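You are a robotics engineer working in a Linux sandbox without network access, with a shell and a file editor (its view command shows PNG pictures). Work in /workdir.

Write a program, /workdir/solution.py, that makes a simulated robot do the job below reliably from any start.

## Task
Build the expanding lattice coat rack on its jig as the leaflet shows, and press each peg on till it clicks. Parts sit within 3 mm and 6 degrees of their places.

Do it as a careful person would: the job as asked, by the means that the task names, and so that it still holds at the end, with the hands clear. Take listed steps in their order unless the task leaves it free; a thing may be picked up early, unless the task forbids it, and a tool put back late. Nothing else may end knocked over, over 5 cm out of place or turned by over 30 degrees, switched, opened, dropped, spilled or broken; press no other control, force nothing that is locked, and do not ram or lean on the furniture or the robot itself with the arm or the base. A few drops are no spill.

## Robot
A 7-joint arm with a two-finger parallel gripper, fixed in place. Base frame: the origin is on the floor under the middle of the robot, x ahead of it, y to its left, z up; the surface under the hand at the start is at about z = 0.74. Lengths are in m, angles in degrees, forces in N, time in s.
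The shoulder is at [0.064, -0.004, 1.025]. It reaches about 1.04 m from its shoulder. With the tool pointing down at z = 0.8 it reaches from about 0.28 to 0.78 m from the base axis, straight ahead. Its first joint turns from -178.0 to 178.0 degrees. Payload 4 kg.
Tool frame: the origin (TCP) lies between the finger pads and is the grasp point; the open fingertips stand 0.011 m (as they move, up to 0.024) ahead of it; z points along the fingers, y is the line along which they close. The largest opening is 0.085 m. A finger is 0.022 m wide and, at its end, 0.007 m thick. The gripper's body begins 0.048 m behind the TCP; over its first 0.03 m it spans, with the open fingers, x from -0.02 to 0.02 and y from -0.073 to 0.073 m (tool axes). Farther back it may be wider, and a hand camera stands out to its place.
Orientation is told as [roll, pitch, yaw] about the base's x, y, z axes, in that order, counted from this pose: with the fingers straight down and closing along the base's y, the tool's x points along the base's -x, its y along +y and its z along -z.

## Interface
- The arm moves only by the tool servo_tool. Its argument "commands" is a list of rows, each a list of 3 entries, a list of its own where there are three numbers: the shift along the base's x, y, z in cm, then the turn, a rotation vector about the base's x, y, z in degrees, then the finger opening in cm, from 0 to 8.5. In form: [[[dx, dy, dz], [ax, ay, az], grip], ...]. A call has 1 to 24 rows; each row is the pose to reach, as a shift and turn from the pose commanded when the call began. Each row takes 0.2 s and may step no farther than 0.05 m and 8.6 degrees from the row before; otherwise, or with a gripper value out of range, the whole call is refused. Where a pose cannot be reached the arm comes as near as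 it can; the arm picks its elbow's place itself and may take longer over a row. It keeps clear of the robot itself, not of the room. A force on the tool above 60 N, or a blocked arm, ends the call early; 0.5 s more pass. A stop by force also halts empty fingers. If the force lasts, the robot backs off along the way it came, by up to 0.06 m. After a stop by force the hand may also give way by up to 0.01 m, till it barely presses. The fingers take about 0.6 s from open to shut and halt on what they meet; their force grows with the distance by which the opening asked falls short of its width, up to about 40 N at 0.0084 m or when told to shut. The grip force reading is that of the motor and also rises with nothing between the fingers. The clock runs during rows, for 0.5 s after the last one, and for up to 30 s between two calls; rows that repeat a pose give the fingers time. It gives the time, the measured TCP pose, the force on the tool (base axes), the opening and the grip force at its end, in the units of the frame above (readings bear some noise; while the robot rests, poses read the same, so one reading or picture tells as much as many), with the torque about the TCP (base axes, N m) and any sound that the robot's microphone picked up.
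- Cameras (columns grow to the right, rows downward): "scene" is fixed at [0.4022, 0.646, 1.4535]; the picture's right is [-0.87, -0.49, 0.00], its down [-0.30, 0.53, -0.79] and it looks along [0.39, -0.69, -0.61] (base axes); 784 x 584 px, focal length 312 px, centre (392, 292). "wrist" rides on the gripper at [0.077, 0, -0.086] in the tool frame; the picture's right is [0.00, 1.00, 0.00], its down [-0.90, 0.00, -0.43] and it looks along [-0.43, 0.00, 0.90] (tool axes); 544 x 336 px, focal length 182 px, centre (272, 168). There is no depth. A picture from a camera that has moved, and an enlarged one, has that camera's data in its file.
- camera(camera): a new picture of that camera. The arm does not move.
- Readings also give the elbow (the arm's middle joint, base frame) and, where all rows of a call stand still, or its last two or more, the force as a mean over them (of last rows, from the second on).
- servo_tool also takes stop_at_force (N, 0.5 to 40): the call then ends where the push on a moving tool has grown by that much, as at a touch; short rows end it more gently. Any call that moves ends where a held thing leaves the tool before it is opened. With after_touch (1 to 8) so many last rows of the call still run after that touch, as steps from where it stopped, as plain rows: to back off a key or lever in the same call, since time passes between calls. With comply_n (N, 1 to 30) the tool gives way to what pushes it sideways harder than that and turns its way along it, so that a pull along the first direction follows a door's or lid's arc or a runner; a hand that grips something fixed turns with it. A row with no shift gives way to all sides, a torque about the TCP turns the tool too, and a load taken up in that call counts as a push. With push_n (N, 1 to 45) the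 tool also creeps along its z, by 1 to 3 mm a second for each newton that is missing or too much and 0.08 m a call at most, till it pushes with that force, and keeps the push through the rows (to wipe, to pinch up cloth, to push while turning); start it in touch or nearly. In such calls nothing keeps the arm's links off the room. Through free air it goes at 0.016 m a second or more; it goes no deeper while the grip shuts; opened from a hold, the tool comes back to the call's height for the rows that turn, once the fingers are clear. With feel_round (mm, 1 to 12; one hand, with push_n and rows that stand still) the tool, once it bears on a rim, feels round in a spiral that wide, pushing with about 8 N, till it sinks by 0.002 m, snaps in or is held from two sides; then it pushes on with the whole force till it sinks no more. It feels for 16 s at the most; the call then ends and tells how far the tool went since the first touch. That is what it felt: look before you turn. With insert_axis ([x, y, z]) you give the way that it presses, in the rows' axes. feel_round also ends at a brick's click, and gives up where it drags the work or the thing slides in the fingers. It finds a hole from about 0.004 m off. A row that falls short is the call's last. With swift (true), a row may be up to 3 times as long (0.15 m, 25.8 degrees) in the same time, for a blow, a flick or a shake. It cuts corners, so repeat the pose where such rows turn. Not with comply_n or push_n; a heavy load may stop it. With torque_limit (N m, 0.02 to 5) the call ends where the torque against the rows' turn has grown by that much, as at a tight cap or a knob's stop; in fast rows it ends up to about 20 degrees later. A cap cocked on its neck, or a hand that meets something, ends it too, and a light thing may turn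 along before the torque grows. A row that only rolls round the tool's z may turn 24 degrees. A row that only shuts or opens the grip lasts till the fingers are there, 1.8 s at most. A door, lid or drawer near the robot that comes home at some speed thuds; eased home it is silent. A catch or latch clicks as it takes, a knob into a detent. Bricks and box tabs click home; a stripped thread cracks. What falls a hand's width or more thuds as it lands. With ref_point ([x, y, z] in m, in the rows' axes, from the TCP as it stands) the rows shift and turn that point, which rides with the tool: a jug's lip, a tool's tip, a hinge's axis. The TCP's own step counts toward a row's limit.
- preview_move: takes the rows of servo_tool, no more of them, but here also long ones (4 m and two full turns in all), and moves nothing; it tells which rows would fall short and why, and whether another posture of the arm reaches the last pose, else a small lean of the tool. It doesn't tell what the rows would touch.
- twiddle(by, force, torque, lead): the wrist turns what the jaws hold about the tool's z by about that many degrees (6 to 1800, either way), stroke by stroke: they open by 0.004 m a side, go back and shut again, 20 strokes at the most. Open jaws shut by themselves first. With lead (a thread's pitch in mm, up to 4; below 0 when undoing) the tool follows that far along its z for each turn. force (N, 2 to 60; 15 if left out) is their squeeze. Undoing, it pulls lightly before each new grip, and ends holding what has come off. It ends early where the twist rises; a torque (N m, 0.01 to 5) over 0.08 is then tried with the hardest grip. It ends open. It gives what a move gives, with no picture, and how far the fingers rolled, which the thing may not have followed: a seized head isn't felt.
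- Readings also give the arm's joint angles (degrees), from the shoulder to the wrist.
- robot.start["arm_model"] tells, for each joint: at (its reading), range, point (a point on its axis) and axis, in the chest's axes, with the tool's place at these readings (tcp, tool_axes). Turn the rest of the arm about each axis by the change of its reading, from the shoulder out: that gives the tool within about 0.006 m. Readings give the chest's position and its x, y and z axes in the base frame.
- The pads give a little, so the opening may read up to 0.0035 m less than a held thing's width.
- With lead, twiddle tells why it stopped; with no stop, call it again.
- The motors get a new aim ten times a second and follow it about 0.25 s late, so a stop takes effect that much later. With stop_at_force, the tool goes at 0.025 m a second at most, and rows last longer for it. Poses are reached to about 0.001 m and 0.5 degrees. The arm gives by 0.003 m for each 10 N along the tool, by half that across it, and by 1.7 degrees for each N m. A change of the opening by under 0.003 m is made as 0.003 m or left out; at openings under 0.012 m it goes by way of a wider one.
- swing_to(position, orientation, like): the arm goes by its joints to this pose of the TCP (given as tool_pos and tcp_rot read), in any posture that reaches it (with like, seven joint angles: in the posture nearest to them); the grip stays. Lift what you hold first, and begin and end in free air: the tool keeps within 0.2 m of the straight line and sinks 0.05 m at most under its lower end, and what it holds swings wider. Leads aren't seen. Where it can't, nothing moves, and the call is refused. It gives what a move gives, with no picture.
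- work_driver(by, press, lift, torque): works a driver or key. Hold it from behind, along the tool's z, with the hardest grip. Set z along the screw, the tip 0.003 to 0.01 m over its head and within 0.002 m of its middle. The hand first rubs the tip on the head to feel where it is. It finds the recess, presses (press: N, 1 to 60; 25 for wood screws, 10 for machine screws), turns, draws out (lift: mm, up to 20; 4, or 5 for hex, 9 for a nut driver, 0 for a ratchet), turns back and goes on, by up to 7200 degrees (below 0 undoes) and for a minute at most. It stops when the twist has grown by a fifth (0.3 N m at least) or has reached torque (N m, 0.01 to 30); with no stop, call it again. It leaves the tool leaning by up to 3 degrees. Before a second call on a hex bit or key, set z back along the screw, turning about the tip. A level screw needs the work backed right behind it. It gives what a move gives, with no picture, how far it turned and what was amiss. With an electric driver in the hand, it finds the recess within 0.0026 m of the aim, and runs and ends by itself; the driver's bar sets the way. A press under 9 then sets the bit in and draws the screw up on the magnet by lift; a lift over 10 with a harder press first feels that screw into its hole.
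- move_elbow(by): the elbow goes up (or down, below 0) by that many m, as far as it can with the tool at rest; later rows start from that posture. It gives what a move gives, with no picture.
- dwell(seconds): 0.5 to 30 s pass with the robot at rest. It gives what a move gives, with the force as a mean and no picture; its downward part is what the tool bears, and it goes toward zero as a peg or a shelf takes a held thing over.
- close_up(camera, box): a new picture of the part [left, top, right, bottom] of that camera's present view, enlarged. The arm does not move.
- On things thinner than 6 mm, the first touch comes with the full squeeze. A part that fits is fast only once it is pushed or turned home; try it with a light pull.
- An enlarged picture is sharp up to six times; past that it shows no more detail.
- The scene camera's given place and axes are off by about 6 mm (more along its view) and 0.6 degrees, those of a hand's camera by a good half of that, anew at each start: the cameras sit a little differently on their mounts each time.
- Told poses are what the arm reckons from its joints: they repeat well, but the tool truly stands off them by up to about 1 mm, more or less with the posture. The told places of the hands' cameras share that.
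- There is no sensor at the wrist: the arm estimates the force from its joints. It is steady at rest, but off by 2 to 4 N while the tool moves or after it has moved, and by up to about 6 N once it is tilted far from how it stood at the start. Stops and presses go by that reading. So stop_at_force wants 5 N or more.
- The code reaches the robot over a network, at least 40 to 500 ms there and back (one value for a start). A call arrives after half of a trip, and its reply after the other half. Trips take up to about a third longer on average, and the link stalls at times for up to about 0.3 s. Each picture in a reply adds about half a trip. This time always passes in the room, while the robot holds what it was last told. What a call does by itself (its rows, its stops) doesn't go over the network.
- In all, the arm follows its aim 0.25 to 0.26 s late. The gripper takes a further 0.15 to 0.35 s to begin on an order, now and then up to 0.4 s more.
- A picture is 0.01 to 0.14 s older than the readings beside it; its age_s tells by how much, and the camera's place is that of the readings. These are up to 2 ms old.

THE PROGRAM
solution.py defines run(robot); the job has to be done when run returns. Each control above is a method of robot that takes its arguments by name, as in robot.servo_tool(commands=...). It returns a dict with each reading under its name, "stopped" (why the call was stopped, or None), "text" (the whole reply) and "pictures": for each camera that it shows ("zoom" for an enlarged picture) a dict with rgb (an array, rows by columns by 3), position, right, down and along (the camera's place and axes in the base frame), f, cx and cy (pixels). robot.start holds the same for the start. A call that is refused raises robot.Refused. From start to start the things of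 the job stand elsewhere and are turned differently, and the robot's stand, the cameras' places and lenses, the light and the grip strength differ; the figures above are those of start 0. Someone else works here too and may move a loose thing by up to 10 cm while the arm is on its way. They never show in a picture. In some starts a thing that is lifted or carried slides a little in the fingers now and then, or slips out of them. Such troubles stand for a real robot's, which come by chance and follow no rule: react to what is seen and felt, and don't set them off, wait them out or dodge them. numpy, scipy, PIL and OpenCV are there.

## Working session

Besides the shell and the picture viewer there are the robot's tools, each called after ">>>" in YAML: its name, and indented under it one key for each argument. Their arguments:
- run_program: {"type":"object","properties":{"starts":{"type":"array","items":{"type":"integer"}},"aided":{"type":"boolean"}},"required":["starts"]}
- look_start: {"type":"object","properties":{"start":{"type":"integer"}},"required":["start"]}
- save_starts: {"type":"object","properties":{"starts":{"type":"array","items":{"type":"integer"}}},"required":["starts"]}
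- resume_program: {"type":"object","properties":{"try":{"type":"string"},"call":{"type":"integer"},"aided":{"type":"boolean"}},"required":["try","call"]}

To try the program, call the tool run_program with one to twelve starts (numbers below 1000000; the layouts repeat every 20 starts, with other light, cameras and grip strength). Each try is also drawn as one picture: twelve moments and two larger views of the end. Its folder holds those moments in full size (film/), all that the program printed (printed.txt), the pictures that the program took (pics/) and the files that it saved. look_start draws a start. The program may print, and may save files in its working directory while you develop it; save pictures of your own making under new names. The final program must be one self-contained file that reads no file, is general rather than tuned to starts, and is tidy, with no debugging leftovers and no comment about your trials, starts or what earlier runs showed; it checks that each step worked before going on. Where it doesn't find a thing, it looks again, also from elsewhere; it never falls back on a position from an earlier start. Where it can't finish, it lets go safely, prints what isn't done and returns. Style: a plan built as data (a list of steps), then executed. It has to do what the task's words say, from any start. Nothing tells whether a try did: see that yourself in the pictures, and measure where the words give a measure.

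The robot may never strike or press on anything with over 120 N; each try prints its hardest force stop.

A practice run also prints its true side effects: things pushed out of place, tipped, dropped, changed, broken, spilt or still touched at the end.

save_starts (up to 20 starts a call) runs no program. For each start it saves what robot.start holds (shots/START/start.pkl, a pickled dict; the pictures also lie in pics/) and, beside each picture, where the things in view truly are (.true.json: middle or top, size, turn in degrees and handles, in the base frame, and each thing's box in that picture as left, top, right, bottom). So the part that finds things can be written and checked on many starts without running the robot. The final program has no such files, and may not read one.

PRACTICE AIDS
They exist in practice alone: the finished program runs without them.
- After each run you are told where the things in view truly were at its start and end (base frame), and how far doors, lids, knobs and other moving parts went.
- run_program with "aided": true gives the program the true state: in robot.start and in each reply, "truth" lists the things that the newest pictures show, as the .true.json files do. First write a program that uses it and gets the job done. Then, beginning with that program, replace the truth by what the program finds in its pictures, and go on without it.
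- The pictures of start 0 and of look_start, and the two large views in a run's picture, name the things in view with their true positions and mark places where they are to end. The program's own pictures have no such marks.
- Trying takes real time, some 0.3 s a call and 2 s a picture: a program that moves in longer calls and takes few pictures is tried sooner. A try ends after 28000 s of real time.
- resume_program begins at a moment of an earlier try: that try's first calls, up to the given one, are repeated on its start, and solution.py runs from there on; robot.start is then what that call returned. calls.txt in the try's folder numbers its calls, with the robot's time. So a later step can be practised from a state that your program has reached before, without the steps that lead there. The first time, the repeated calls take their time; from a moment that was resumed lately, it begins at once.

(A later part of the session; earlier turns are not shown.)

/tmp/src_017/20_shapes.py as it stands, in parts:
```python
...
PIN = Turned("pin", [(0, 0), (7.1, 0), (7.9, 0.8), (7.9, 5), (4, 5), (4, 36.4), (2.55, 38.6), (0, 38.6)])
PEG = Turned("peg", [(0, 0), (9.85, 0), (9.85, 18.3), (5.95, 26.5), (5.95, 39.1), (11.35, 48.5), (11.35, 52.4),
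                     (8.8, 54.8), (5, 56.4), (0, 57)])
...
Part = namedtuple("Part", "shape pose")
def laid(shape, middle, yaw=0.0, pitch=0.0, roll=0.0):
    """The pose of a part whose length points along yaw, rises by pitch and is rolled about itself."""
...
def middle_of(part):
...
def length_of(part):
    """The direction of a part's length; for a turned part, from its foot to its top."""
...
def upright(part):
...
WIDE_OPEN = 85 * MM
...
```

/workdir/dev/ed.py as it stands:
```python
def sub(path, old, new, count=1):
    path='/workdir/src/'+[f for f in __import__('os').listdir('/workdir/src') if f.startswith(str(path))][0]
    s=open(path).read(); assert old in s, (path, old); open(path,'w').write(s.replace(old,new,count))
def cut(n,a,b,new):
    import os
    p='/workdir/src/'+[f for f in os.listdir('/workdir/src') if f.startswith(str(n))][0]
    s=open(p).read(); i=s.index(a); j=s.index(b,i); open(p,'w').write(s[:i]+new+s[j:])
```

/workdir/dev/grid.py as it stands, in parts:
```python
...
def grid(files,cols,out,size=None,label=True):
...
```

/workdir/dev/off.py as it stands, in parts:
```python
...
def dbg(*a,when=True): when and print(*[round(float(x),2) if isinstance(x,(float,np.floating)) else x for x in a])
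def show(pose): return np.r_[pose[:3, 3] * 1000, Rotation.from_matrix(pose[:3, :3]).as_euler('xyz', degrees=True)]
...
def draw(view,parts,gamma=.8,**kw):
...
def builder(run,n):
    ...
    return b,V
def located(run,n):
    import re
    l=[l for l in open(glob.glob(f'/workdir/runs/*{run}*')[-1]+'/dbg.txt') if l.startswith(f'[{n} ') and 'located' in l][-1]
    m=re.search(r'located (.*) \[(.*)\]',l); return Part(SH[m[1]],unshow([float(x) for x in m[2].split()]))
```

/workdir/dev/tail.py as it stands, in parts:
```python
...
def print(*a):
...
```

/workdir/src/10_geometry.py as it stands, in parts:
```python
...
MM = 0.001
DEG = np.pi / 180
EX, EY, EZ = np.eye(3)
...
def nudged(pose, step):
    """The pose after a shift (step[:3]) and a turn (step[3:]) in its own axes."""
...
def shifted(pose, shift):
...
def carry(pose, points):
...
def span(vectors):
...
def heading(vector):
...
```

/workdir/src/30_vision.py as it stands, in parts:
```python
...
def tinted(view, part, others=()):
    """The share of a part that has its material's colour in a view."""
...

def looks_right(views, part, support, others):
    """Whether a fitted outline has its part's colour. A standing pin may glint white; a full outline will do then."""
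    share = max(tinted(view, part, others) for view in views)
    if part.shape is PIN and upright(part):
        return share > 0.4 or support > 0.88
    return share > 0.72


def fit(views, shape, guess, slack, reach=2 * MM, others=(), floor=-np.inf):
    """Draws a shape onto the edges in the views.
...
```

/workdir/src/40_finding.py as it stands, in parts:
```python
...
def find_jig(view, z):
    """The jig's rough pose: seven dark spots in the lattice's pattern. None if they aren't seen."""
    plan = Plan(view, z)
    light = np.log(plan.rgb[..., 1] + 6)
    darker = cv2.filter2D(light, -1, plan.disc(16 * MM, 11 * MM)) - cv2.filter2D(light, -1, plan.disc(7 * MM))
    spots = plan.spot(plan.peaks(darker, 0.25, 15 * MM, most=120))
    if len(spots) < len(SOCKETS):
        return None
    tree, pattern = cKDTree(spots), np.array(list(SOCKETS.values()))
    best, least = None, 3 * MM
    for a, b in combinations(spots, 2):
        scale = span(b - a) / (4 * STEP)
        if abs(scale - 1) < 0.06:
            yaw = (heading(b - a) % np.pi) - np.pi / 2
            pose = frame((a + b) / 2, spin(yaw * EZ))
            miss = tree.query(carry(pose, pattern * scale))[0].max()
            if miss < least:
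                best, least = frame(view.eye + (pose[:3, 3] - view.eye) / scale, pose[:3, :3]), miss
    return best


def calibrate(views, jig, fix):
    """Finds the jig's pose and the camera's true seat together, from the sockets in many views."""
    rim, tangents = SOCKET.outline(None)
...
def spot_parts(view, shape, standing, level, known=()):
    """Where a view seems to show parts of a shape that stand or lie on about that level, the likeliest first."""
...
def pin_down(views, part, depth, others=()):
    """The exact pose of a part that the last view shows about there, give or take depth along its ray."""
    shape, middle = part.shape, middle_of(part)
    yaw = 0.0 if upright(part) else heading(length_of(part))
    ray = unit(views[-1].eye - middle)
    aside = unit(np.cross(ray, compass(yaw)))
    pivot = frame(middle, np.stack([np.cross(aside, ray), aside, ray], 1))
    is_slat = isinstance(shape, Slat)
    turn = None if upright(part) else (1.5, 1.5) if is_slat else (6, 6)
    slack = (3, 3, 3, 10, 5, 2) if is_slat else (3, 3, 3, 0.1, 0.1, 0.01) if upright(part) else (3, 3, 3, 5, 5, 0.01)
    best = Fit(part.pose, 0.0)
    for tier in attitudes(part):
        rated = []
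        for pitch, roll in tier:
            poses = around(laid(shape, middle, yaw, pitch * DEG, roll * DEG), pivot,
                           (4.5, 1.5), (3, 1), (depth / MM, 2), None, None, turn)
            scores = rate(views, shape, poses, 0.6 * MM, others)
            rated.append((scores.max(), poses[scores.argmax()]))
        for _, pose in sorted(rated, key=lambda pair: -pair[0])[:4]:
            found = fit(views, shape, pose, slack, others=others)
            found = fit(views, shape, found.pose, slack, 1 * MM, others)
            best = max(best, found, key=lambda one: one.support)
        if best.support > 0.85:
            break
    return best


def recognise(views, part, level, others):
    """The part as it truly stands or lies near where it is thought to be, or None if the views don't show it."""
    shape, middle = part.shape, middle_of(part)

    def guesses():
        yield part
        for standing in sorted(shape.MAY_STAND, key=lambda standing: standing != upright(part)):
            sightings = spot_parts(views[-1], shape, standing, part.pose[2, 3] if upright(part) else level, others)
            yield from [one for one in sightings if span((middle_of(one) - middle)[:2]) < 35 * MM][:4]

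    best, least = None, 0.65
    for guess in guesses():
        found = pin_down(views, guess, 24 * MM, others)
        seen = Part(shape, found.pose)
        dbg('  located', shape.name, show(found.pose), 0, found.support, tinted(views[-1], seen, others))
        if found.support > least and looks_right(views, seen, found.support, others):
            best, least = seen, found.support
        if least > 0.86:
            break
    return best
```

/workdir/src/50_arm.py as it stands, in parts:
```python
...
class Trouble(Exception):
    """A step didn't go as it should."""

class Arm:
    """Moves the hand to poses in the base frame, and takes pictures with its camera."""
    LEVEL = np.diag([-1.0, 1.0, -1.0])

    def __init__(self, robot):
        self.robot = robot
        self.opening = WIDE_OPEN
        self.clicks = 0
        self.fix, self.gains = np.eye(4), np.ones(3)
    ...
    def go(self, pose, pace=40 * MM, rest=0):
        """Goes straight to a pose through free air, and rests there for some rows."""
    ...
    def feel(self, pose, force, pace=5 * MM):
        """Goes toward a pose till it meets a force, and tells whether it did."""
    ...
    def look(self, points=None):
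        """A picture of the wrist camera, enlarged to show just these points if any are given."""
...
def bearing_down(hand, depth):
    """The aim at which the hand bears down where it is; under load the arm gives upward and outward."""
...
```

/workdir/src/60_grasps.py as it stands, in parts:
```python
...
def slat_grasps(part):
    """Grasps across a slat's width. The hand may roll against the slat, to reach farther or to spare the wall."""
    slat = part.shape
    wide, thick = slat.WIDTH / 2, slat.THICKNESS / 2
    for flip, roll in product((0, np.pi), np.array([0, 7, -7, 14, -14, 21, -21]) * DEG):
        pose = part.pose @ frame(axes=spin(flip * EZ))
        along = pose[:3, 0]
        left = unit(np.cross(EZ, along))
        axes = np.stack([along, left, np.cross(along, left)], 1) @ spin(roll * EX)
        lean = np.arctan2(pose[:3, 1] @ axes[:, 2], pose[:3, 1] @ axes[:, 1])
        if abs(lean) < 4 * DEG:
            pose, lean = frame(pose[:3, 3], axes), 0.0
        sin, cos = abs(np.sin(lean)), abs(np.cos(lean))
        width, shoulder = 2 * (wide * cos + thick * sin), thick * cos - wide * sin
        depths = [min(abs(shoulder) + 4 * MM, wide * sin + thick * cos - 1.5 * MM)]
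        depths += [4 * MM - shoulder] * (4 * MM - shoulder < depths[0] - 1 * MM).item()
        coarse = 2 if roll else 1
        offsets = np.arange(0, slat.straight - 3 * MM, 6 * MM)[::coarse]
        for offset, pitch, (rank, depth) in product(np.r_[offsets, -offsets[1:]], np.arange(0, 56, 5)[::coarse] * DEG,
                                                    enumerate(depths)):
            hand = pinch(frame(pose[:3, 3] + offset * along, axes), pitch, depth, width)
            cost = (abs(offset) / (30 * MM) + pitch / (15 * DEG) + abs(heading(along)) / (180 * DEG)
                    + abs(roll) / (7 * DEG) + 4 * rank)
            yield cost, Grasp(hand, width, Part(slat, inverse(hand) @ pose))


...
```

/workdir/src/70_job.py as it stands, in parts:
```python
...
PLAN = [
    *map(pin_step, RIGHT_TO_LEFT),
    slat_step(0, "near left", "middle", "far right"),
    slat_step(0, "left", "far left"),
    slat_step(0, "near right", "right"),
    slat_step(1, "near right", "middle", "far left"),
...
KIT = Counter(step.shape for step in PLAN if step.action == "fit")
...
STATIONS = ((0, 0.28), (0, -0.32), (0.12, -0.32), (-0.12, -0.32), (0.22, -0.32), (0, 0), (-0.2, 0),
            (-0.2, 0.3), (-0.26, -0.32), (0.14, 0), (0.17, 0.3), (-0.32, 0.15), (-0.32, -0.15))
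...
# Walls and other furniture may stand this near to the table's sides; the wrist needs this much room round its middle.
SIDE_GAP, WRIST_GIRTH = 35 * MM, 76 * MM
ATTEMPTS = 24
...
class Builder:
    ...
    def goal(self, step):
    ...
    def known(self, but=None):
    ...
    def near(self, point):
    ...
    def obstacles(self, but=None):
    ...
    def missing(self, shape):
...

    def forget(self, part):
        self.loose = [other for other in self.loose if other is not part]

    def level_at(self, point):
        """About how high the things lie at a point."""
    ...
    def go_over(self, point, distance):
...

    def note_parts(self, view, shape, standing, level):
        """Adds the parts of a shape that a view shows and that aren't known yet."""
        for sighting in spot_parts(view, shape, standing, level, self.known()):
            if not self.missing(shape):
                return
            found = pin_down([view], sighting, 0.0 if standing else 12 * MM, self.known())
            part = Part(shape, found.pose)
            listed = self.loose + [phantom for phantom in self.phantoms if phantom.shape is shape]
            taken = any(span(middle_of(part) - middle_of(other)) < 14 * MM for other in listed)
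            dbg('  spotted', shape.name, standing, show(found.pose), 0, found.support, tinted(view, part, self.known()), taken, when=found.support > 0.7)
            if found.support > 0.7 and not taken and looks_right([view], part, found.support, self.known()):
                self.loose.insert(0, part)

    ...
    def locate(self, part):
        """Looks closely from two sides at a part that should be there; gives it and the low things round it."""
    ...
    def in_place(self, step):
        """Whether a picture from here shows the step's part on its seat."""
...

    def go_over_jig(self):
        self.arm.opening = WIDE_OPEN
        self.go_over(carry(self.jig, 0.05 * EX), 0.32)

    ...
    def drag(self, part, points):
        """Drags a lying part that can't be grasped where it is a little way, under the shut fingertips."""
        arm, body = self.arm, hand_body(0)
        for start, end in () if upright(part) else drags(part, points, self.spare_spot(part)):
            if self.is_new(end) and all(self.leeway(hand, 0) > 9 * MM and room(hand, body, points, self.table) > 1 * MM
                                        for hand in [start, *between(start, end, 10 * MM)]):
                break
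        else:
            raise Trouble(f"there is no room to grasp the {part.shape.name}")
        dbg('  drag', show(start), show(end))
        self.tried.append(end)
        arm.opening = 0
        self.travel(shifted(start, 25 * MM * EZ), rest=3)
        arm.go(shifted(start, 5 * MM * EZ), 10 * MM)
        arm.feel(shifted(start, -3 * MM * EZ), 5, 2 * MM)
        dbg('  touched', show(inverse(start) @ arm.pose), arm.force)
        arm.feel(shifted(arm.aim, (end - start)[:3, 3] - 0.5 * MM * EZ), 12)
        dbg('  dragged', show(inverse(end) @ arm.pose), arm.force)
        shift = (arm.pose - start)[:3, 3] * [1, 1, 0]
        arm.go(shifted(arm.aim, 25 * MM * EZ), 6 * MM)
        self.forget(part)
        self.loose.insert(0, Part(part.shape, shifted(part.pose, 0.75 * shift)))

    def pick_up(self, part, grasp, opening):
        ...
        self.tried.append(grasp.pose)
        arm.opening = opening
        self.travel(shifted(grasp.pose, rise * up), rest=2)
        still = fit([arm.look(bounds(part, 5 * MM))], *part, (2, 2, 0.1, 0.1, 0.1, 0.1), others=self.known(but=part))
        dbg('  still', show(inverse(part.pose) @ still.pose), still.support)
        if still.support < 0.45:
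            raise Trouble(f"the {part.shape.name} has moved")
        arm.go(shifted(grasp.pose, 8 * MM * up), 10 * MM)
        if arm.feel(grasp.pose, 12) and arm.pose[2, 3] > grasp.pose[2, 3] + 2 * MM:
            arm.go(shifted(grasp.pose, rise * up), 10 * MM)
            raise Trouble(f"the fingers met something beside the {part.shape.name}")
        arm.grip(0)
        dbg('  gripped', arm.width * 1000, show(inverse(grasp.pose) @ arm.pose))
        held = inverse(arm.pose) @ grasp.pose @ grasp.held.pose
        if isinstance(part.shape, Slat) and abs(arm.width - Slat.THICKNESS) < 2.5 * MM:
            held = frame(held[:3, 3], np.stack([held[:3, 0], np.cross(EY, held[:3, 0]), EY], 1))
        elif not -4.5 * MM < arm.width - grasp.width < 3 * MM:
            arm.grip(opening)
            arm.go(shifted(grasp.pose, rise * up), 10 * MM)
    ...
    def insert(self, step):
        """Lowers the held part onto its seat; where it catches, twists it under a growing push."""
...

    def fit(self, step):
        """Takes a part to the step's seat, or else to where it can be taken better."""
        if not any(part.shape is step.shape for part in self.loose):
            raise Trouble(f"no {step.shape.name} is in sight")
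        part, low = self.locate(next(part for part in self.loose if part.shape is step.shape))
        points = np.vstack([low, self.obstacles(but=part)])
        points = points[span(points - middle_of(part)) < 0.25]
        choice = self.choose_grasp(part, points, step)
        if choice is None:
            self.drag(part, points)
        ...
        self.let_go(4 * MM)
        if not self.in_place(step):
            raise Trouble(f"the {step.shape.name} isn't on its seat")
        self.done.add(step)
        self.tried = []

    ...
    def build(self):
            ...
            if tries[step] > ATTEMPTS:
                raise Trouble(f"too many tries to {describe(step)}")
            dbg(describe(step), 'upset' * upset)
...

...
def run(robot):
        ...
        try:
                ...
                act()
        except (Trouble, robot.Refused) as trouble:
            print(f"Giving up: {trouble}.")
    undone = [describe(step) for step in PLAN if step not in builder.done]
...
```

```bash
cd /workdir
cat > /tmp/e.py <<'E'
exec(open('/workdir/dev/ed.py').read())
cut(30,'def looks_right','def fit(','''def looks_right(views, part, support, others):
    """Whether a fitted outline has its part's colour. Standing parts glint; for a pin a full outline will do."""
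    share = max(tinted(view, part, others) for view in views)
    if upright(part):
        return share > 0.4 or (part.shape is PIN and support > 0.88)
    return share > 0.72


''')
sub(40,'''        for _, pose in sorted(rated, key=lambda pair: -pair[0])[:4]:
            found = fit(views, shape, pose, slack, others=others)
''','''        starts = [(pose, slack) for _, pose in sorted(rated, key=lambda pair: -pair[0])[:4]]
        if is_slat:
            starts.insert(0, (rated[0][1], (3, 3, 3, 0.1, 0.1, 2)))
        for pose, first_slack in starts:
            found = fit(views, shape, pose, first_slack, others=others)
''')
sub(40,'best, least = None, 0.65','best, least = None, 0.72')
sub(40,'if least > 0.86:','if least > 0.9:')
sub(60,'''        depths = [min(abs(shoulder) + 4 * MM, wide * sin + thick * cos - 1.5 * MM)]
        depths += [4 * MM - shoulder] * (4 * MM - shoulder < depths[0] - 1 * MM).item()
''','''        deepest = min(abs(shoulder) + 8 * MM, wide * sin + thick * cos - 1.5 * MM)
        depths = [deepest, 5 * MM - shoulder] if 6.5 * MM - shoulder < deepest else [deepest]
''')
sub(70,'SIDE_GAP, WRIST_GIRTH = 35 * MM, 76 * MM','SIDE_GAP, WRIST_GIRTH = 23 * MM, 64 * MM')
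sub(70,'''        if arm.feel(grasp.pose, 12) and arm.pose[2, 3] > grasp.pose[2, 3] + 2 * MM:
''','''        arm.feel(grasp.pose, 12)
        if arm.pose[2, 3] > grasp.pose[2, 3] + 2 * MM:
''')
sub(70,'''        arm.feel(shifted(arm.aim, (end - start)[:3, 3] - 0.5 * MM * EZ), 12)
''','''        arm.go(bearing_down(arm.pose, 2 * MM))
        arm.feel(shifted(arm.aim, (end - start)[:3, 3]), 14)
''')
sub(70,'0.75 * shift','0.9 * shift')
cut(70,'    def note_parts','    def locate','''    def note_parts(self, view, shape, standing, level, strict):
        """Adds the parts of a shape that a view shows on the table and that aren't known yet."""
        least = 0.8 if strict and isinstance(shape, Turned) and not standing else 0.7
        for sighting in spot_parts(view, shape, standing, level, self.known()):
            if not self.missing(shape):
                return
            found = pin_down([view], sighting, 0.0 if standing else 12 * MM, self.known())
            part = Part(shape, found.pose)
            listed = self.loose + [phantom for phantom in self.phantoms if phantom.shape is shape]
            taken = any(span(middle_of(part) - middle_of(other)) < 14 * MM for other in listed)
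            dbg('  spotted', shape.name, standing, show(found.pose), 0, found.support, tinted(view, part, self.known()), taken, when=found.support > 0.7 and tinted(view, part, self.known()) > .2)
            if (found.support > least and not taken and self.sides[0] < middle_of(part)[1] < self.sides[1]
                    and looks_right([view], part, found.support, self.known())):
                self.loose.insert(0, part)

    def survey(self, near=None):
        """Looks over the table, first near a point if one is given, and again from elsewhere, till no part is missing."""
        points = [carry(self.jig, [x, y, 0]) for x, y in STATIONS]
        if near is not None:
            points = [np.r_[near[:2], self.jig[2, 3]]] + sorted(points, key=lambda point: span(point - near))
        tile = np.array(list(product((-0.125, 0.125), (-0.2, 0.2), (0,))))
        for strict, offset in ((True, np.zeros(3)), (False, np.array([-0.04, 0.07, 0]))):
            for point in points + offset:
                wanted = [shape for shape in KIT if self.missing(shape)]
                if not wanted:
                    return
                self.arm.opening = WIDE_OPEN
                self.go_over(point, 0.34)
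                level, views = self.level_at(point), {}
                for shape in wanted:
                    small = isinstance(shape, Turned)
                    if small not in views:
                        views[small] = self.arm.look(point + tile if small else None)
                    for standing in shape.MAY_STAND:
                        if self.missing(shape):
                            self.note_parts(views[small], shape, standing, level, strict)
            self.phantoms = []

''')
sub(70,'''        points = np.vstack([low, self.obstacles(but=part)])
''','''        if self.is_on_pin(part):
            return
        points = np.vstack([low, self.obstacles(but=part)])
''')
sub(70,'''        if not self.in_place(step):
            raise Trouble(f"the {step.shape.name} isn't on its seat")
''','''        if not self.arm.clicks and not self.in_place(step):
            raise Trouble(f"the {step.shape.name} isn't on its seat")
''')
sub(70,'''    def go_over_jig(self):
''','''    def is_on_pin(self, part):
        """Whether a part that was thought loose is a peg on a pin; it then counts as fitted and is left there."""
        for step in PLAN:
            if ((step.action, step.shape, part.shape) == ("fit", PEG, PEG) and length_of(part)[2] > np.cos(25 * DEG)
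                    and span((part.pose - self.goal(step))[:2, 3]) < 7 * MM):
                self.forget(part)
                self.done.add(step)
                return True
        return False

    def go_over_jig(self):
''')
sub(70,'''        if not any(part.shape is step.shape for part in self.loose):
            raise Trouble(f"no {step.shape.name} is in sight")
        part, low = self.locate(next(part for part in self.loose if part.shape is step.shape))
''','''        if not self.spare(step.shape):
            self.survey()
        if not self.spare(step.shape):
            raise Impasse(f"no {step.shape.name} can be found")
        part, low = self.locate(self.spare(step.shape))
''')
sub(70,'''    def forget(self, part):
''','''    def spare(self, shape):
        """The next loose part of a shape, or None."""
        return next((part for part in self.loose if part.shape is shape), None)

    def forget(self, part):
''')
sub(70,'raise Trouble(f"too many tries','raise Impasse(f"too many tries')
sub(70,'''        except (Trouble, robot.Refused) as trouble:
            print(f"Giving up''','''        except (Trouble, Impasse, robot.Refused) as trouble:
            print(f"Giving up''')
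sub(50,'''class Arm:''','''class Impasse(Exception):
    """Trying again won't help."""


class Arm:''')
E
python /tmp/e.py && python dev/build.py dev && cat > /tmp/v1.py <<'E'
exec(open('/workdir/dev/off.py').read())
import time
b,V=builder('018_start19',317)
part=b.loose[0]; print(part.shape.name,show(part.pose))
t=time.time()
seen=recognise([V[319],V[321]],part,b.level_at(middle_of(part)),[])
print(show(seen.pose),time.time()-t)
E
python /tmp/v1.py; cat /tmp/t4.py
```

```text
short slat [449.78 -25.15 750.33  35.39   0.1   89.83]
  located short slat [445.96 -23.94 741.98  96.88  -0.31  90.1 ] 0 0.68 1.0
  located short slat [441.07 -24.03 746.34   0.36   0.31 -89.92] 0 1.0 0.98
[441.07 -24.03 746.34   0.36   0.31 -89.92] 10.816256761550903
exec(open('/workdir/dev/off.py').read())
import time
for run,n0,a,c in (('017_start4',275,277,279),('017_start19',467,469,471),('017_start6',184,186,188),('017_start6',154,156,158),('017_start19',431,433,435),('017_start19',449,451,453),('016_start7',259,261,263),('016_start7',298,301,303)):
    b,V=builder(run,n0); step=next(s for s in PLAN if s not in b.done)
    part=next(p for p in b.loose if p.shape is step.shape); b.forget(part); mid=middle_of(part)
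    s=recognise([V[a],V[c]],part,b.level_at(mid),b.near(mid)); b.loose.append(s)
    t=time.time()
    points=np.vstack([low_obstacles(V[c],s,b.table),b.obstacles(but=s)]); points=points[span(points-middle_of(s))<.25]
    g=b.choose_grasp(s,points,step)
    print(run,c,g and (show(g[0].pose),'held',show(g[0].held.pose),round(g[1]*1000,1),b.seat_pose(g[0],step) is not None,carry(g[0].pose,-WRIST_BACK*EZ)),round(time.time()-t,1))
    t=time.time();over=b.viewpoint(mid,max(.21,2.7*s.shape.half.max()));print('   view',show(over),round(time.time()-t,1))
    t=time.time();D=drags(s,points,b.spare_spot(s));print('   drag',show(D[0][0]),show(D[0][1]),round(time.time()-t,1))
```

```bash
cd /workdir && python /tmp/t4.py 2>&1 | grep -v -E "located|view" | cut -c1-220
```

```text
017_start4 279 (array([ 776.97, -450.52,  770.42,  171.49,  -34.86,   20.47]), 'held', array([  -3.03,    0.  ,   18.48, -152.87,  -30.  ,    0.  ]), np.float64(34.1), False, array([ 0.6 , -0.47,  1.02])) 0.4
   drag [ 783.63 -449.3   784.18  180.    -30.    -29.83] [ 716.41 -468.84  784.18  180.    -30.    -29.83] 0.1
017_start19 471 (array([ 756.47, -431.55,  774.7 ,  165.11,  -19.68,   33.57]), 'held', array([   8.95,    0.  ,   24.05, -166.48,  -20.  ,    0.  ]), np.float64(33.7), False, array([ 0.63, -0.42,  1.06])) 0.4
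   drag [ 771.66 -426.74  786.33  180.    -30.    -28.94] [ 738.23 -365.24  786.33  180.    -30.    -28.94] 0.1
017_start6 188 (array([452.4 , -23.84, 768.07, 173.  ,  -0.38, -89.54]), 'held', array([  0.  ,   0.  ,  23.18, 180.  ,   0.  ,   0.  ]), np.float64(32.0), True, array([ 0.49, -0.02,  1.08])) 1.1
   drag [449.57 -24.02 773.15 180.     0.    -3.06] [469.57 -23.85 773.15 180.     0.    -3.06] 0.2
017_start6 158 (array([ 627.17, -229.01,  775.11,  180.  ,    0.03,   -9.09]), 'held', array([  0.  ,   0.  ,  19.68, 180.  ,   0.  ,   0.  ]), np.float64(32.0), True, array([ 0.63, -0.23,  1.08])) 0.3
   drag [ 627.16 -229.01  783.51  180.      0.    -20.06] [ 558.04 -217.94  783.51  180.      0.    -20.06] 0.2
017_start19 435 (array([ 587.67, -453.12,  766.52,  180.  ,    0.08,   -0.1 ]), 'held', array([   0.  ,    0.  ,   14.2 , -145.06,    0.  ,    0.  ]), np.float64(33.8), False, array([ 0.59, -0.45,  1.08])) 1.1
   drag [ 587.65 -453.12  780.41  180.      0.    -37.63] [ 517.65 -452.99  780.41  180.      0.    -37.63] 0.2
017_start19 453 (array([456.1 , -24.84, 764.71, 180.  ,  -0.14, -89.33]), 'held', array([ -0.  ,   0.  ,  19.68, 180.  ,   0.  ,   0.  ]), np.float64(32.0), True, array([ 0.46, -0.02,  1.07])) 0.2
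   drag [456.1  -24.89 773.11 180.     0.    -3.12] [436.1  -25.13 773.11 180.     0.    -3.12] 0.2
016_start7 263 (array([ 615.48, -453.95,  766.  ,  180.  ,   -5.  ,    1.19]), 'held', array([  -0.  ,    0.  ,   14.98, -143.64,   -5.  ,    0.  ]), np.float64(33.6), False, array([ 0.59, -0.45,  1.07])) 0.8
   drag [ 620.53 -456.68  781.22  180.    -15.    -36.35] [ 550.54 -458.13  781.22  180.    -15.    -36.35] 0.1
016_start7 303 (array([ 786.22, -440.43,  780.44,  180.  ,  -32.27,   -2.21]), 'held', array([ 14.7 ,   0.  ,  40.18, 180.  , -40.  ,   0.  ]), np.float64(32.0), True, array([ 0.62, -0.43,  1.04])) 0.2
   drag [ 812.56 -437.69  783.42  180.    -45.    -28.31] [ 750.63 -470.32  783.42  180.    -45.    -28.31] 0.1
```

```bash
cd /workdir && cat > /tmp/v1.py <<'E'
exec(open('/workdir/dev/off.py').read())
import time
b,V=builder('017_start6',184)
part=b.loose[0]; print(part.shape.name,show(part.pose),b.table)
views=[V[186],V[188]]
seen=recognise(views,part,b.level_at(middle_of(part)),[])
flat=laid(part.shape,middle_of(seen),heading(length_of(seen)))
f=fit(views,part.shape,flat,(3,3,3,.1,.1,2)); print(show(f.pose),f.support)
g=fit(views,part.shape,f.pose,(3,3,3,10,5,2),1*MM); print(show(g.pose),g.support)
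ims=[draw(v,[p]) for p in (seen,Part(part.shape,f.pose)) for v in views]
grid(ims,2,'/tmp/a.png',size=(816,504))
E
python /tmp/v1.py
```

```text
long slat [450.41 -23.82 747.15  -3.05   0.07 -89.63] 0.7410519452572948
  located long slat [449.57 -24.02 745.07  -7.87  -0.38 -89.54] 0 1.0 0.98
[450.3  -24.01 745.46   0.01  -0.06 -89.64] 0.9848812095032398
[449.57 -24.02 745.06  -7.87  -0.39 -89.54] 1.0
```

View /tmp/a.png

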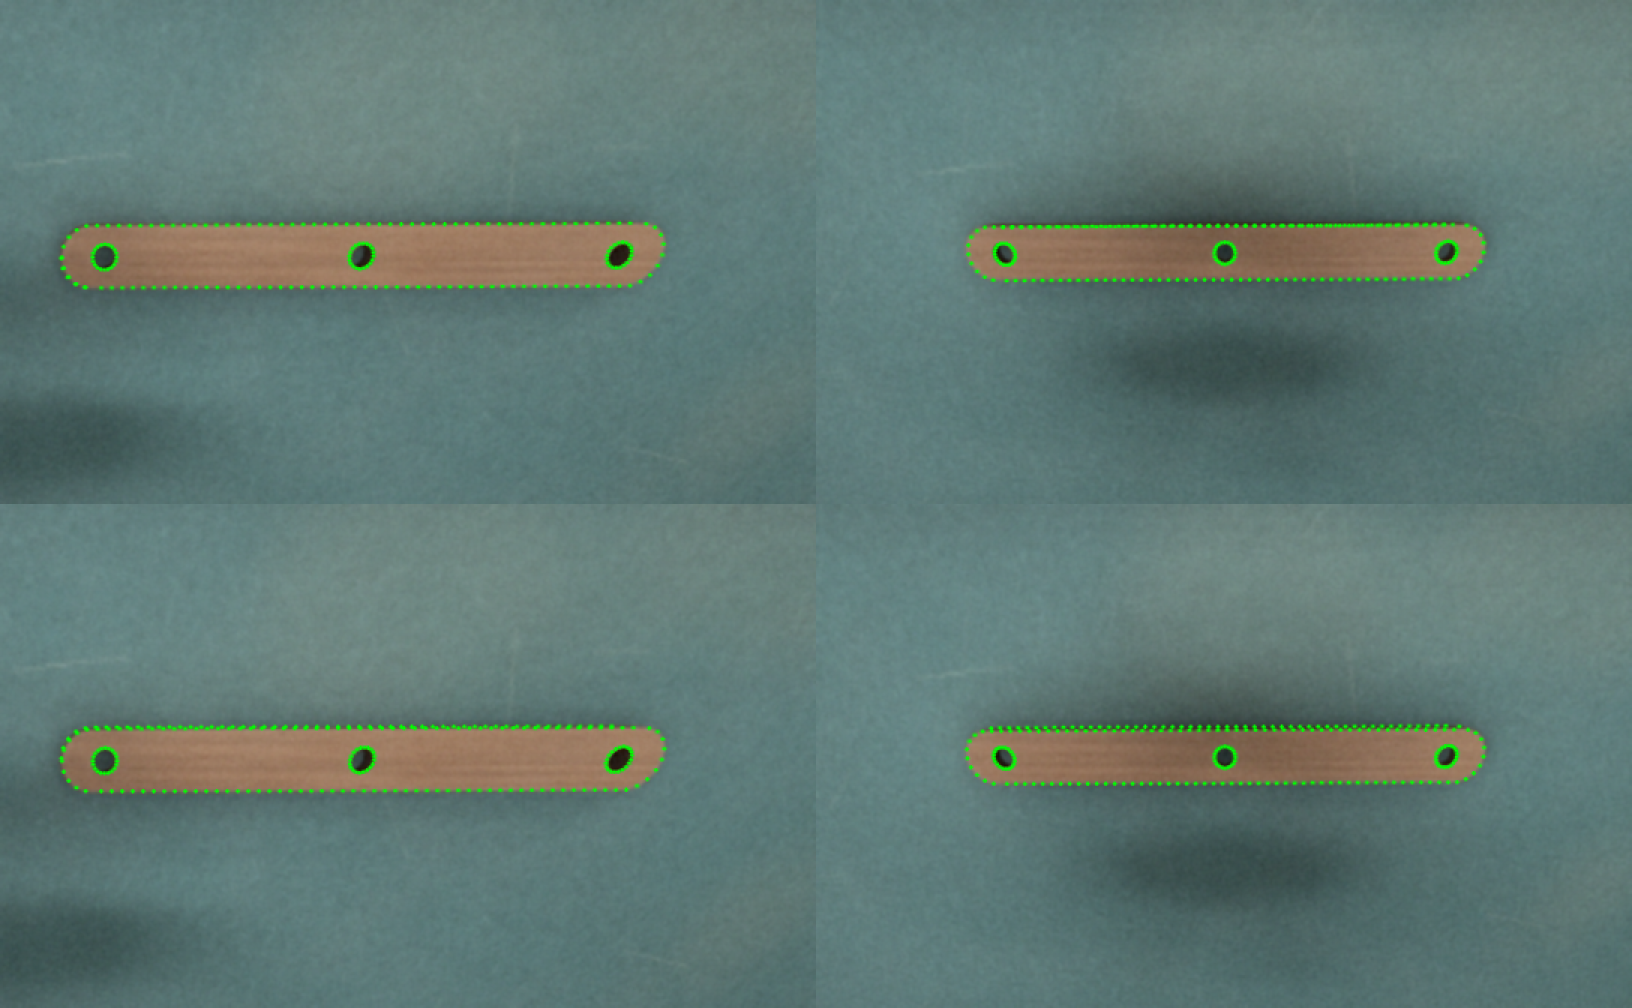

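```bash
cd /workdir && cat > /tmp/e.py <<'E'
exec(open('/workdir/dev/ed.py').read())
sub(40,'''        starts = [(pose, slack) for _, pose in sorted(rated, key=lambda pair: -pair[0])[:4]]
        if is_slat:
            starts.insert(0, (rated[0][1], (3, 3, 3, 0.1, 0.1, 2)))
        for pose, first_slack in starts:
            found = fit(views, shape, pose, first_slack, others=others)
''','''        for _, pose in sorted(rated, key=lambda pair: -pair[0])[:4]:
            found = fit(views, shape, pose, slack, others=others)
''')
sub(40,'''            break
    return best


def recognise''','''            break
    return unrolled(views, shape, best, others) if is_slat else best


def unrolled(views, slat, found, others):
    """A slight roll of a slat can hardly be seen, and is seldom true: gives a fit without it if that does as well."""
    roll = np.arctan2(found.pose[2, 1], found.pose[2, 2])
    if abs(roll) > 12 * DEG:
        return found
    flat = fit(views, slat, nudged(found.pose, np.r_[0, 0, 0, -roll, 0, 0]), (3, 3, 3, 0.05, 5, 2), others=others)
    return flat if flat.support > found.support - 0.05 else found


def recognise''')
E
python /tmp/e.py && python /tmp/t4.py 2>&1 | grep -E "located" | cut -c1-220; cat > /tmp/v1.py <<'E'
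exec(open('/workdir/dev/off.py').read())
import time
b,V=builder('018_start19',317)
part=b.loose[0]; print(part.shape.name,show(part.pose))
seen=recognise([V[319],V[321]],part,b.level_at(middle_of(part)),[])
E
python /tmp/v1.py
```

```text
  located short slat [ 785.38 -450.3   753.69   20.13   -5.11   16.21] 0 0.99 0.99
  located short slat [ 773.43 -427.71  755.8    -0.     -0.24   28.51] 0 0.98 0.99
  located long slat [450.28 -23.96 745.31   0.    -0.23 -89.61] 0 0.98 0.99
  located long slat [ 627.15 -228.93  755.48   -0.      0.01   -9.09] 0 1.0 0.98
  located short slat [ 587.65 -453.12  752.32   34.94    0.08   -0.1 ] 0 0.99 1.0
  located short slat [456.24 -24.89 745.02  -0.01  -0.12 -89.33] 0 1.0 0.98
  located short slat [ 616.78 -453.92  751.08   36.36    0.      1.19] 0 1.0 1.0
  located short slat [ 820.08 -441.73  754.33    0.      7.73   -2.21] 0 0.99 0.98
short slat [449.78 -25.15 750.33  35.39   0.1   89.83]
  located short slat [445.96 -23.94 741.98  96.88  -0.31  90.1 ] 0 0.68 1.0
  located short slat [441.05 -24.03 746.35   0.     0.34 -89.93] 0 1.0 0.98
```

```bash
cd /workdir && python dev/build.py dev && rm -rf /tmp/src_019 && cp -r src /tmp/src_019
```

```text
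(no output)
```

>>> run_program:
  starts: [4,19,10,8,12,14]

```text
start 4: the program ran to its end; ended at 816 s after 493 calls; force stops 0; side effects: none; picture: runs/019_start4/film.png
truly, at the start (base frame, m): pivot pin middle [0.596, 0.237, 0.766], turned -90.0 degrees; pivot pin middle [0.642, 0.237, 0.766], turned -90.0 degrees; pivot pin middle [0.688, 0.237, 0.766], turned -90.0 degrees; pivot pin middle [0.734, 0.237, 0.766], turned -90.0 degrees; pivot pin middle [0.619, 0.193, 0.766], turned -90.0 degrees; pivot pin middle [0.665, 0.193, 0.766], turned -90.0 degrees; pivot pin middle [0.711, 0.193, 0.766], turned -90.0 degrees; short slat middle [0.785, -0.451, 0.753], turned 16.0 degrees; long slat middle [0.685, -0.306, 0.755], turned 0.0 degrees; short slat middle [0.549, -0.438, 0.753], turned 0.0 degrees; short slat middle [0.747, -0.365, 0.755], turned -3.0 degrees; long slat middle [0.685, -0.25, 0.755], turned 0.0 degrees; short slat middle [0.476, -0.283, 0.745], turned -34.0 degrees; coat peg middle [0.596, 0.347, 0.775], turned 0.0 degrees; coat peg middle [0.642, 0.347, 0.775], turned 0.0 degrees; coat peg middle [0.688, 0.347, 0.775], turned 0.0 degrees
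truly, at the end (base frame, m): short slat middle [0.683, -0.127, 0.77], turned 45.0 degrees; long slat middle [0.65, -0.025, 0.77], turned 45.0 degrees; short slat middle [0.616, 0.077, 0.77], turned 45.0 degrees; short slat middle [0.616, -0.127, 0.76], turned -45.0 degrees; long slat middle [0.65, -0.025, 0.76], turned -45.0 degrees; short slat middle [0.684, 0.077, 0.76], turned -45.0 degrees; coat peg middle [0.581, 0.043, 0.805], turned 0.0 degrees; coat peg middle [0.649, -0.025, 0.804], turned 0.0 degrees; coat peg middle [0.717, 0.043, 0.804], turned 0.0 degrees; coat peg middle [0.649, 0.111, 0.804], turned 0.0 degrees; coat peg middle [0.717, -0.092, 0.804], turned 0.0 degrees; coat peg middle [0.649, -0.16, 0.804], turned 0.0 degrees; coat peg middle [0.581, -0.093, 0.804], turned 0.0 degrees
[493] The rack is built and every peg has clicked.

start 19: the program ran to its end; ended at 700 s after 503 calls; force stops 0; side effects: none; picture: runs/019_start19/film.png
truly, at the start (base frame, m): pivot pin middle [0.596, 0.237, 0.766], turned -90.0 degrees; pivot pin middle [0.642, 0.237, 0.766], turned -90.0 degrees; pivot pin middle [0.688, 0.237, 0.766], turned -90.0 degrees; pivot pin middle [0.734, 0.237, 0.766], turned -90.0 degrees; pivot pin middle [0.619, 0.193, 0.766], turned -90.0 degrees; pivot pin middle [0.665, 0.193, 0.766], turned -90.0 degrees; pivot pin middle [0.711, 0.193, 0.766], turned -90.0 degrees; short slat middle [0.774, -0.428, 0.755], turned 28.0 degrees; long slat middle [0.719, -0.304, 0.755], turned 3.0 degrees; short slat middle [0.588, -0.454, 0.75], turned 0.0 degrees; short slat middle [0.765, -0.349, 0.755], turned -1.0 degrees; long slat middle [0.624, -0.228, 0.755], turned -7.0 degrees; short slat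 middle [0.52, -0.343, 0.751], turned 10.0 degrees; coat peg middle [0.596, 0.347, 0.775], turned 0.0 degrees; coat peg middle [0.642, 0.347, 0.775], turned 0.0 degrees; coat peg middle [0.688, 0.347, 0.775], turned 0.0 degrees
truly, at the end (base frame, m): short slat middle [0.616, 0.077, 0.77], turned 45.0 degrees; long slat middle [0.65, -0.025, 0.77], turned 45.0 degrees; short slat middle [0.684, -0.127, 0.77], turned -135.0 degrees; short slat middle [0.616, -0.127, 0.76], turned -45.0 degrees; long slat middle [0.65, -0.025, 0.76], turned -45.0 degrees; short slat middle [0.684, 0.077, 0.76], turned -45.0 degrees; coat peg middle [0.582, 0.043, 0.804], turned 0.0 degrees; coat peg middle [0.649, -0.024, 0.804], turned 0.0 degrees; coat peg middle [0.717, 0.043, 0.804], turned 0.0 degrees; coat peg middle [0.65, 0.111, 0.804], turned 0.0 degrees; coat peg middle [0.717, -0.092, 0.804], turned 0.0 degrees; coat peg middle [0.65, -0.16, 0.804], turned 0.0 degrees; coat peg middle [0.582, -0.093, 0.804], turned 0.0 degrees
[503] The rack is built and every peg has clicked.

start 10: the program ran to its end; ended at 722 s after 505 calls; force stops 0; side effects: none; picture: runs/019_start10/film.png
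truly, at the start (base frame, m): pivot pin middle [0.596, 0.237, 0.766], turned -113.0 degrees; pivot pin middle [0.642, 0.237, 0.766], turned -90.0 degrees; pivot pin middle [0.688, 0.237, 0.766], turned -90.0 degrees; pivot pin middle [0.735, 0.238, 0.766], turned -90.0 degrees; pivot pin middle [0.619, 0.193, 0.766], turned -90.0 degrees; pivot pin middle [0.665, 0.193, 0.766], turned -90.0 degrees; pivot pin middle [0.711, 0.193, 0.766], turned -90.0 degrees; short slat middle [0.786, -0.433, 0.755], turned 24.0 degrees; long slat middle [0.685, -0.306, 0.755], turned 0.0 degrees; short slat middle [0.631, -0.464, 0.745], turned 20.0 degrees; short slat middle [0.825, -0.367, 0.753], turned -4.0 degrees; long slat middle [0.651, -0.244, 0.755], turned 4.0 degrees; short slat middle [0.584, -0.36, 0.755], turned 6.0 degrees; coat peg middle [0.596, 0.347, 0.775], turned 0.0 degrees; coat peg middle [0.642, 0.347, 0.775], turned 0.0 degrees; coat peg middle [0.688, 0.347, 0.775], turned 0.0 degrees
truly, at the end (base frame, m): short slat middle [0.615, 0.077, 0.77], turned -135.0 degrees; long slat middle [0.649, -0.025, 0.77], turned 45.0 degrees; short slat middle [0.683, -0.127, 0.77], turned 45.0 degrees; short slat middle [0.616, -0.127, 0.76], turned -45.0 degrees; long slat middle [0.649, -0.025, 0.76], turned -45.0 degrees; short slat middle [0.684, 0.077, 0.76], turned -45.0 degrees; coat peg middle [0.582, 0.043, 0.804], turned 0.0 degrees; coat peg middle [0.649, -0.025, 0.804], turned 0.0 degrees; coat peg middle [0.717, 0.043, 0.804], turned 0.0 degrees; coat peg middle [0.649, 0.111, 0.804], turned 0.0 degrees; coat peg middle [0.717, -0.093, 0.804], turned 0.0 degrees; coat peg middle [0.65, -0.16, 0.804], turned 0.0 degrees; coat peg middle [0.581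, -0.093, 0.804], turned -1.0 degrees
[505] The rack is built and every peg has clicked.

start 8: the program ran to its end; ended at 656 s after 484 calls; force stops 0; side effects: none; picture: runs/019_start8/film.png
truly, at the start (base frame, m): pivot pin middle [0.596, 0.237, 0.766], turned -90.0 degrees; pivot pin middle [0.642, 0.237, 0.766], turned -90.0 degrees; pivot pin middle [0.688, 0.237, 0.766], turned -90.0 degrees; pivot pin middle [0.734, 0.237, 0.766], turned -90.0 degrees; pivot pin middle [0.619, 0.193, 0.766], turned -90.0 degrees; pivot pin middle [0.665, 0.193, 0.766], turned -90.0 degrees; pivot pin middle [0.711, 0.193, 0.766], turned -90.0 degrees; short slat middle [0.763, -0.427, 0.755], turned -2.0 degrees; long slat middle [0.625, -0.304, 0.755], turned -7.0 degrees; short slat middle [0.589, -0.423, 0.755], turned -20.0 degrees; short slat middle [0.851, -0.304, 0.751], turned 7.0 degrees; long slat middle [0.685, -0.25, 0.755], turned 0.0 degrees; short slat middle [0.603, -0.362, 0.755], turned 0.0 degrees; coat peg middle [0.596, 0.347, 0.775], turned 0.0 degrees; coat peg middle [0.642, 0.347, 0.775], turned 0.0 degrees; coat peg middle [0.688, 0.347, 0.775], turned 0.0 degrees
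truly, at the end (base frame, m): short slat middle [0.684, -0.127, 0.77], turned 45.0 degrees; long slat middle [0.65, -0.025, 0.77], turned 45.0 degrees; short slat middle [0.616, 0.077, 0.77], turned 45.0 degrees; short slat middle [0.616, -0.127, 0.76], turned -45.0 degrees; long slat middle [0.65, -0.025, 0.76], turned -45.0 degrees; short slat middle [0.684, 0.077, 0.76], turned -45.0 degrees; coat peg middle [0.581, 0.043, 0.804], turned 0.0 degrees; coat peg middle [0.649, -0.025, 0.804], turned 0.0 degrees; coat peg middle [0.717, 0.043, 0.804], turned 0.0 degrees; coat peg middle [0.649, 0.111, 0.804], turned 0.0 degrees; coat peg middle [0.717, -0.093, 0.804], turned 0.0 degrees; coat peg middle [0.649, -0.161, 0.804], turned 0.0 degrees; coat peg middle [0.581, -0.093, 0.804], turned 0.0 degrees
[484] The rack is built and every peg has clicked.

start 12: the program ran to its end; ended at 652 s after 474 calls; force stops 0; side effects: none; picture: runs/019_start12/film.png
truly, at the start (base frame, m): pivot pin middle [0.596, 0.237, 0.766], turned -90.0 degrees; pivot pin middle [0.642, 0.237, 0.766], turned -90.0 degrees; pivot pin middle [0.688, 0.237, 0.766], turned -90.0 degrees; pivot pin middle [0.734, 0.237, 0.766], turned -90.0 degrees; pivot pin middle [0.619, 0.193, 0.766], turned -90.0 degrees; pivot pin middle [0.665, 0.193, 0.766], turned -90.0 degrees; pivot pin middle [0.711, 0.193, 0.766], turned -90.0 degrees; short slat middle [0.695, -0.472, 0.745], turned 5.0 degrees; long slat middle [0.69, -0.318, 0.755], turned 2.0 degrees; short slat middle [0.543, -0.409, 0.753], turned -9.0 degrees; short slat middle [0.77, -0.375, 0.755], turned 1.0 degrees; long slat middle [0.742, -0.225, 0.755], turned 15.0 degrees; short slat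 middle [0.603, -0.362, 0.755], turned 0.0 degrees; coat peg middle [0.596, 0.347, 0.775], turned 0.0 degrees; coat peg middle [0.642, 0.347, 0.775], turned 0.0 degrees; coat peg middle [0.688, 0.347, 0.775], turned 0.0 degrees
truly, at the end (base frame, m): short slat middle [0.683, -0.127, 0.77], turned 45.0 degrees; long slat middle [0.65, -0.025, 0.77], turned 45.0 degrees; short slat middle [0.616, 0.077, 0.77], turned 45.0 degrees; short slat middle [0.616, -0.127, 0.76], turned -45.0 degrees; long slat middle [0.65, -0.025, 0.76], turned -45.0 degrees; short slat middle [0.684, 0.077, 0.76], turned -45.0 degrees; coat peg middle [0.581, 0.043, 0.804], turned 0.0 degrees; coat peg middle [0.649, -0.024, 0.804], turned 0.0 degrees; coat peg middle [0.717, 0.043, 0.804], turned 0.0 degrees; coat peg middle [0.65, 0.111, 0.804], turned 0.0 degrees; coat peg middle [0.717, -0.093, 0.804], turned 0.0 degrees; coat peg middle [0.649, -0.161, 0.804], turned -9.0 degrees; coat peg middle [0.581, -0.093, 0.804], turned -1.0 degrees
[474] The rack is built and every peg has clicked.

start 14: the program ran to its end; ended at 710 s after 549 calls; force stops 0; side effects: none; picture: runs/019_start14/film.png
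truly, at the start (base frame, m): pivot pin middle [0.596, 0.236, 0.766], turned -91.0 degrees; pivot pin middle [0.642, 0.237, 0.766], turned -90.0 degrees; pivot pin middle [0.688, 0.237, 0.766], turned -90.0 degrees; pivot pin middle [0.734, 0.237, 0.766], turned -90.0 degrees; pivot pin middle [0.619, 0.193, 0.766], turned -90.0 degrees; pivot pin middle [0.665, 0.193, 0.766], turned -90.0 degrees; pivot pin middle [0.711, 0.193, 0.766], turned -90.0 degrees; short slat middle [0.679, -0.47, 0.745], turned -5.0 degrees; long slat middle [0.652, -0.293, 0.755], turned 2.0 degrees; short slat middle [0.665, -0.422, 0.755], turned -1.0 degrees; short slat middle [0.764, -0.345, 0.755], turned -4.0 degrees; long slat middle [0.684, -0.243, 0.755], turned -2.0 degrees; short slat middle [0.604, -0.346, 0.755], turned -2.0 degrees; coat peg middle [0.596, 0.347, 0.775], turned 0.0 degrees; coat peg middle [0.642, 0.347, 0.775], turned 0.0 degrees; coat peg middle [0.688, 0.347, 0.775], turned 0.0 degrees
truly, at the end (base frame, m): short slat middle [0.684, -0.127, 0.77], turned 45.0 degrees; long slat middle [0.65, -0.025, 0.77], turned 45.0 degrees; short slat middle [0.616, 0.077, 0.77], turned 45.0 degrees; short slat middle [0.616, -0.126, 0.76], turned -45.0 degrees; long slat middle [0.65, -0.025, 0.76], turned -45.0 degrees; short slat middle [0.684, 0.077, 0.76], turned -45.0 degrees; coat peg middle [0.581, 0.043, 0.804], turned -17.0 degrees; coat peg middle [0.649, -0.025, 0.804], turned 7.0 degrees; coat peg middle [0.717, 0.043, 0.804], turned 0.0 degrees; coat peg middle [0.649, 0.111, 0.804], turned -112.0 degrees; coat peg middle [0.717, -0.093, 0.804], turned -1.0 degrees; coat peg middle [0.649, -0.16, 0.804], turned -9.0 degrees; coat peg middle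 [0.581, -0.092, 0.804], turned 10.0 degrees; leaflet middle [0.871, 0.001, 0.873], turned -91.0 degrees
[269] Trying to fit the short slat at right - far right: the arm stopped: stopped in row 10: the held thing left the tool; the commanded pose is now the mea
[472] Trying to fit the peg at left: the arm stopped: stopped in row 1: the held thing left the tool; the commanded pose is now the measured one.
[549] The rack is built and every peg has clicked.
```

```bash
cd /workdir
ls runs | tail -7; diff -rq src /tmp/src_019; for s in 4 19 10 8 12 14; do echo "== $s"; grep -hE '##|drag|put down|!!' runs/019_start$s/dbg.txt | grep -v snap | cut -c1-170 | head -14; done
```

```text
018_start6
019_start10
019_start12
019_start14
019_start19
019_start4
019_start8
== 4
[274 472s]   put down [449.8 -31.2 768.3 180.  -30.5  90. ] [449.7 -24.1 750.3  25.4   0.   89.9]
[493 816s] ## The rack is built and every peg has clicked.
== 19
[252 344s]   put down [451.4 -41.7 767.  180.  -18.2  90. ] [449.6 -24.9 749.   13.4   0.   90.1]
[290 396s]   put down [450.1 -25.  765.7 180.   -0.3 -90. ] [449.6 -24.9 751.4  34.8   0.  -90.1]
[503 700s] ## The rack is built and every peg has clicked.
== 10
[256 395s]   put down [450.6 -30.9 768.9 180.  -29.9  90. ] [449.7 -25.1 749.3  14.    0.   90.4]
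[505 722s] ## The rack is built and every peg has clicked.
== 8
[484 656s] ## The rack is built and every peg has clicked.
== 12
[474 652s] ## The rack is built and every peg has clicked.
== 14
[269 364s] !! stopped in row 10: the held thing left the tool; the commanded pose is now the measured one
[269 364s] ## Trying to fit the short slat at right - far right: the arm stopped: stopped in row 10: the held thing left the tool; the commanded pose is now the measured 
[472 606s] !! stopped in row 1: the held thing left the tool; the commanded pose is now the measured one
[472 606s] ## Trying to fit the peg at left: the arm stopped: stopped in row 1: the held thing left the tool; the commanded pose is now the measured one.
[490 638s]   put down [449.8 -55.7 766.9 180.  -33.9  90. ] [448.9 -53.9 753.3 -90.   89.9  -0.7]
[508 664s]   put down [449.9 -36.3 799.3 180.   35.6 -90. ] [449.8 -25.4 740.7   1.1   0.  -90. ]
[549 710s] ## The rack is built and every peg has clicked.
```

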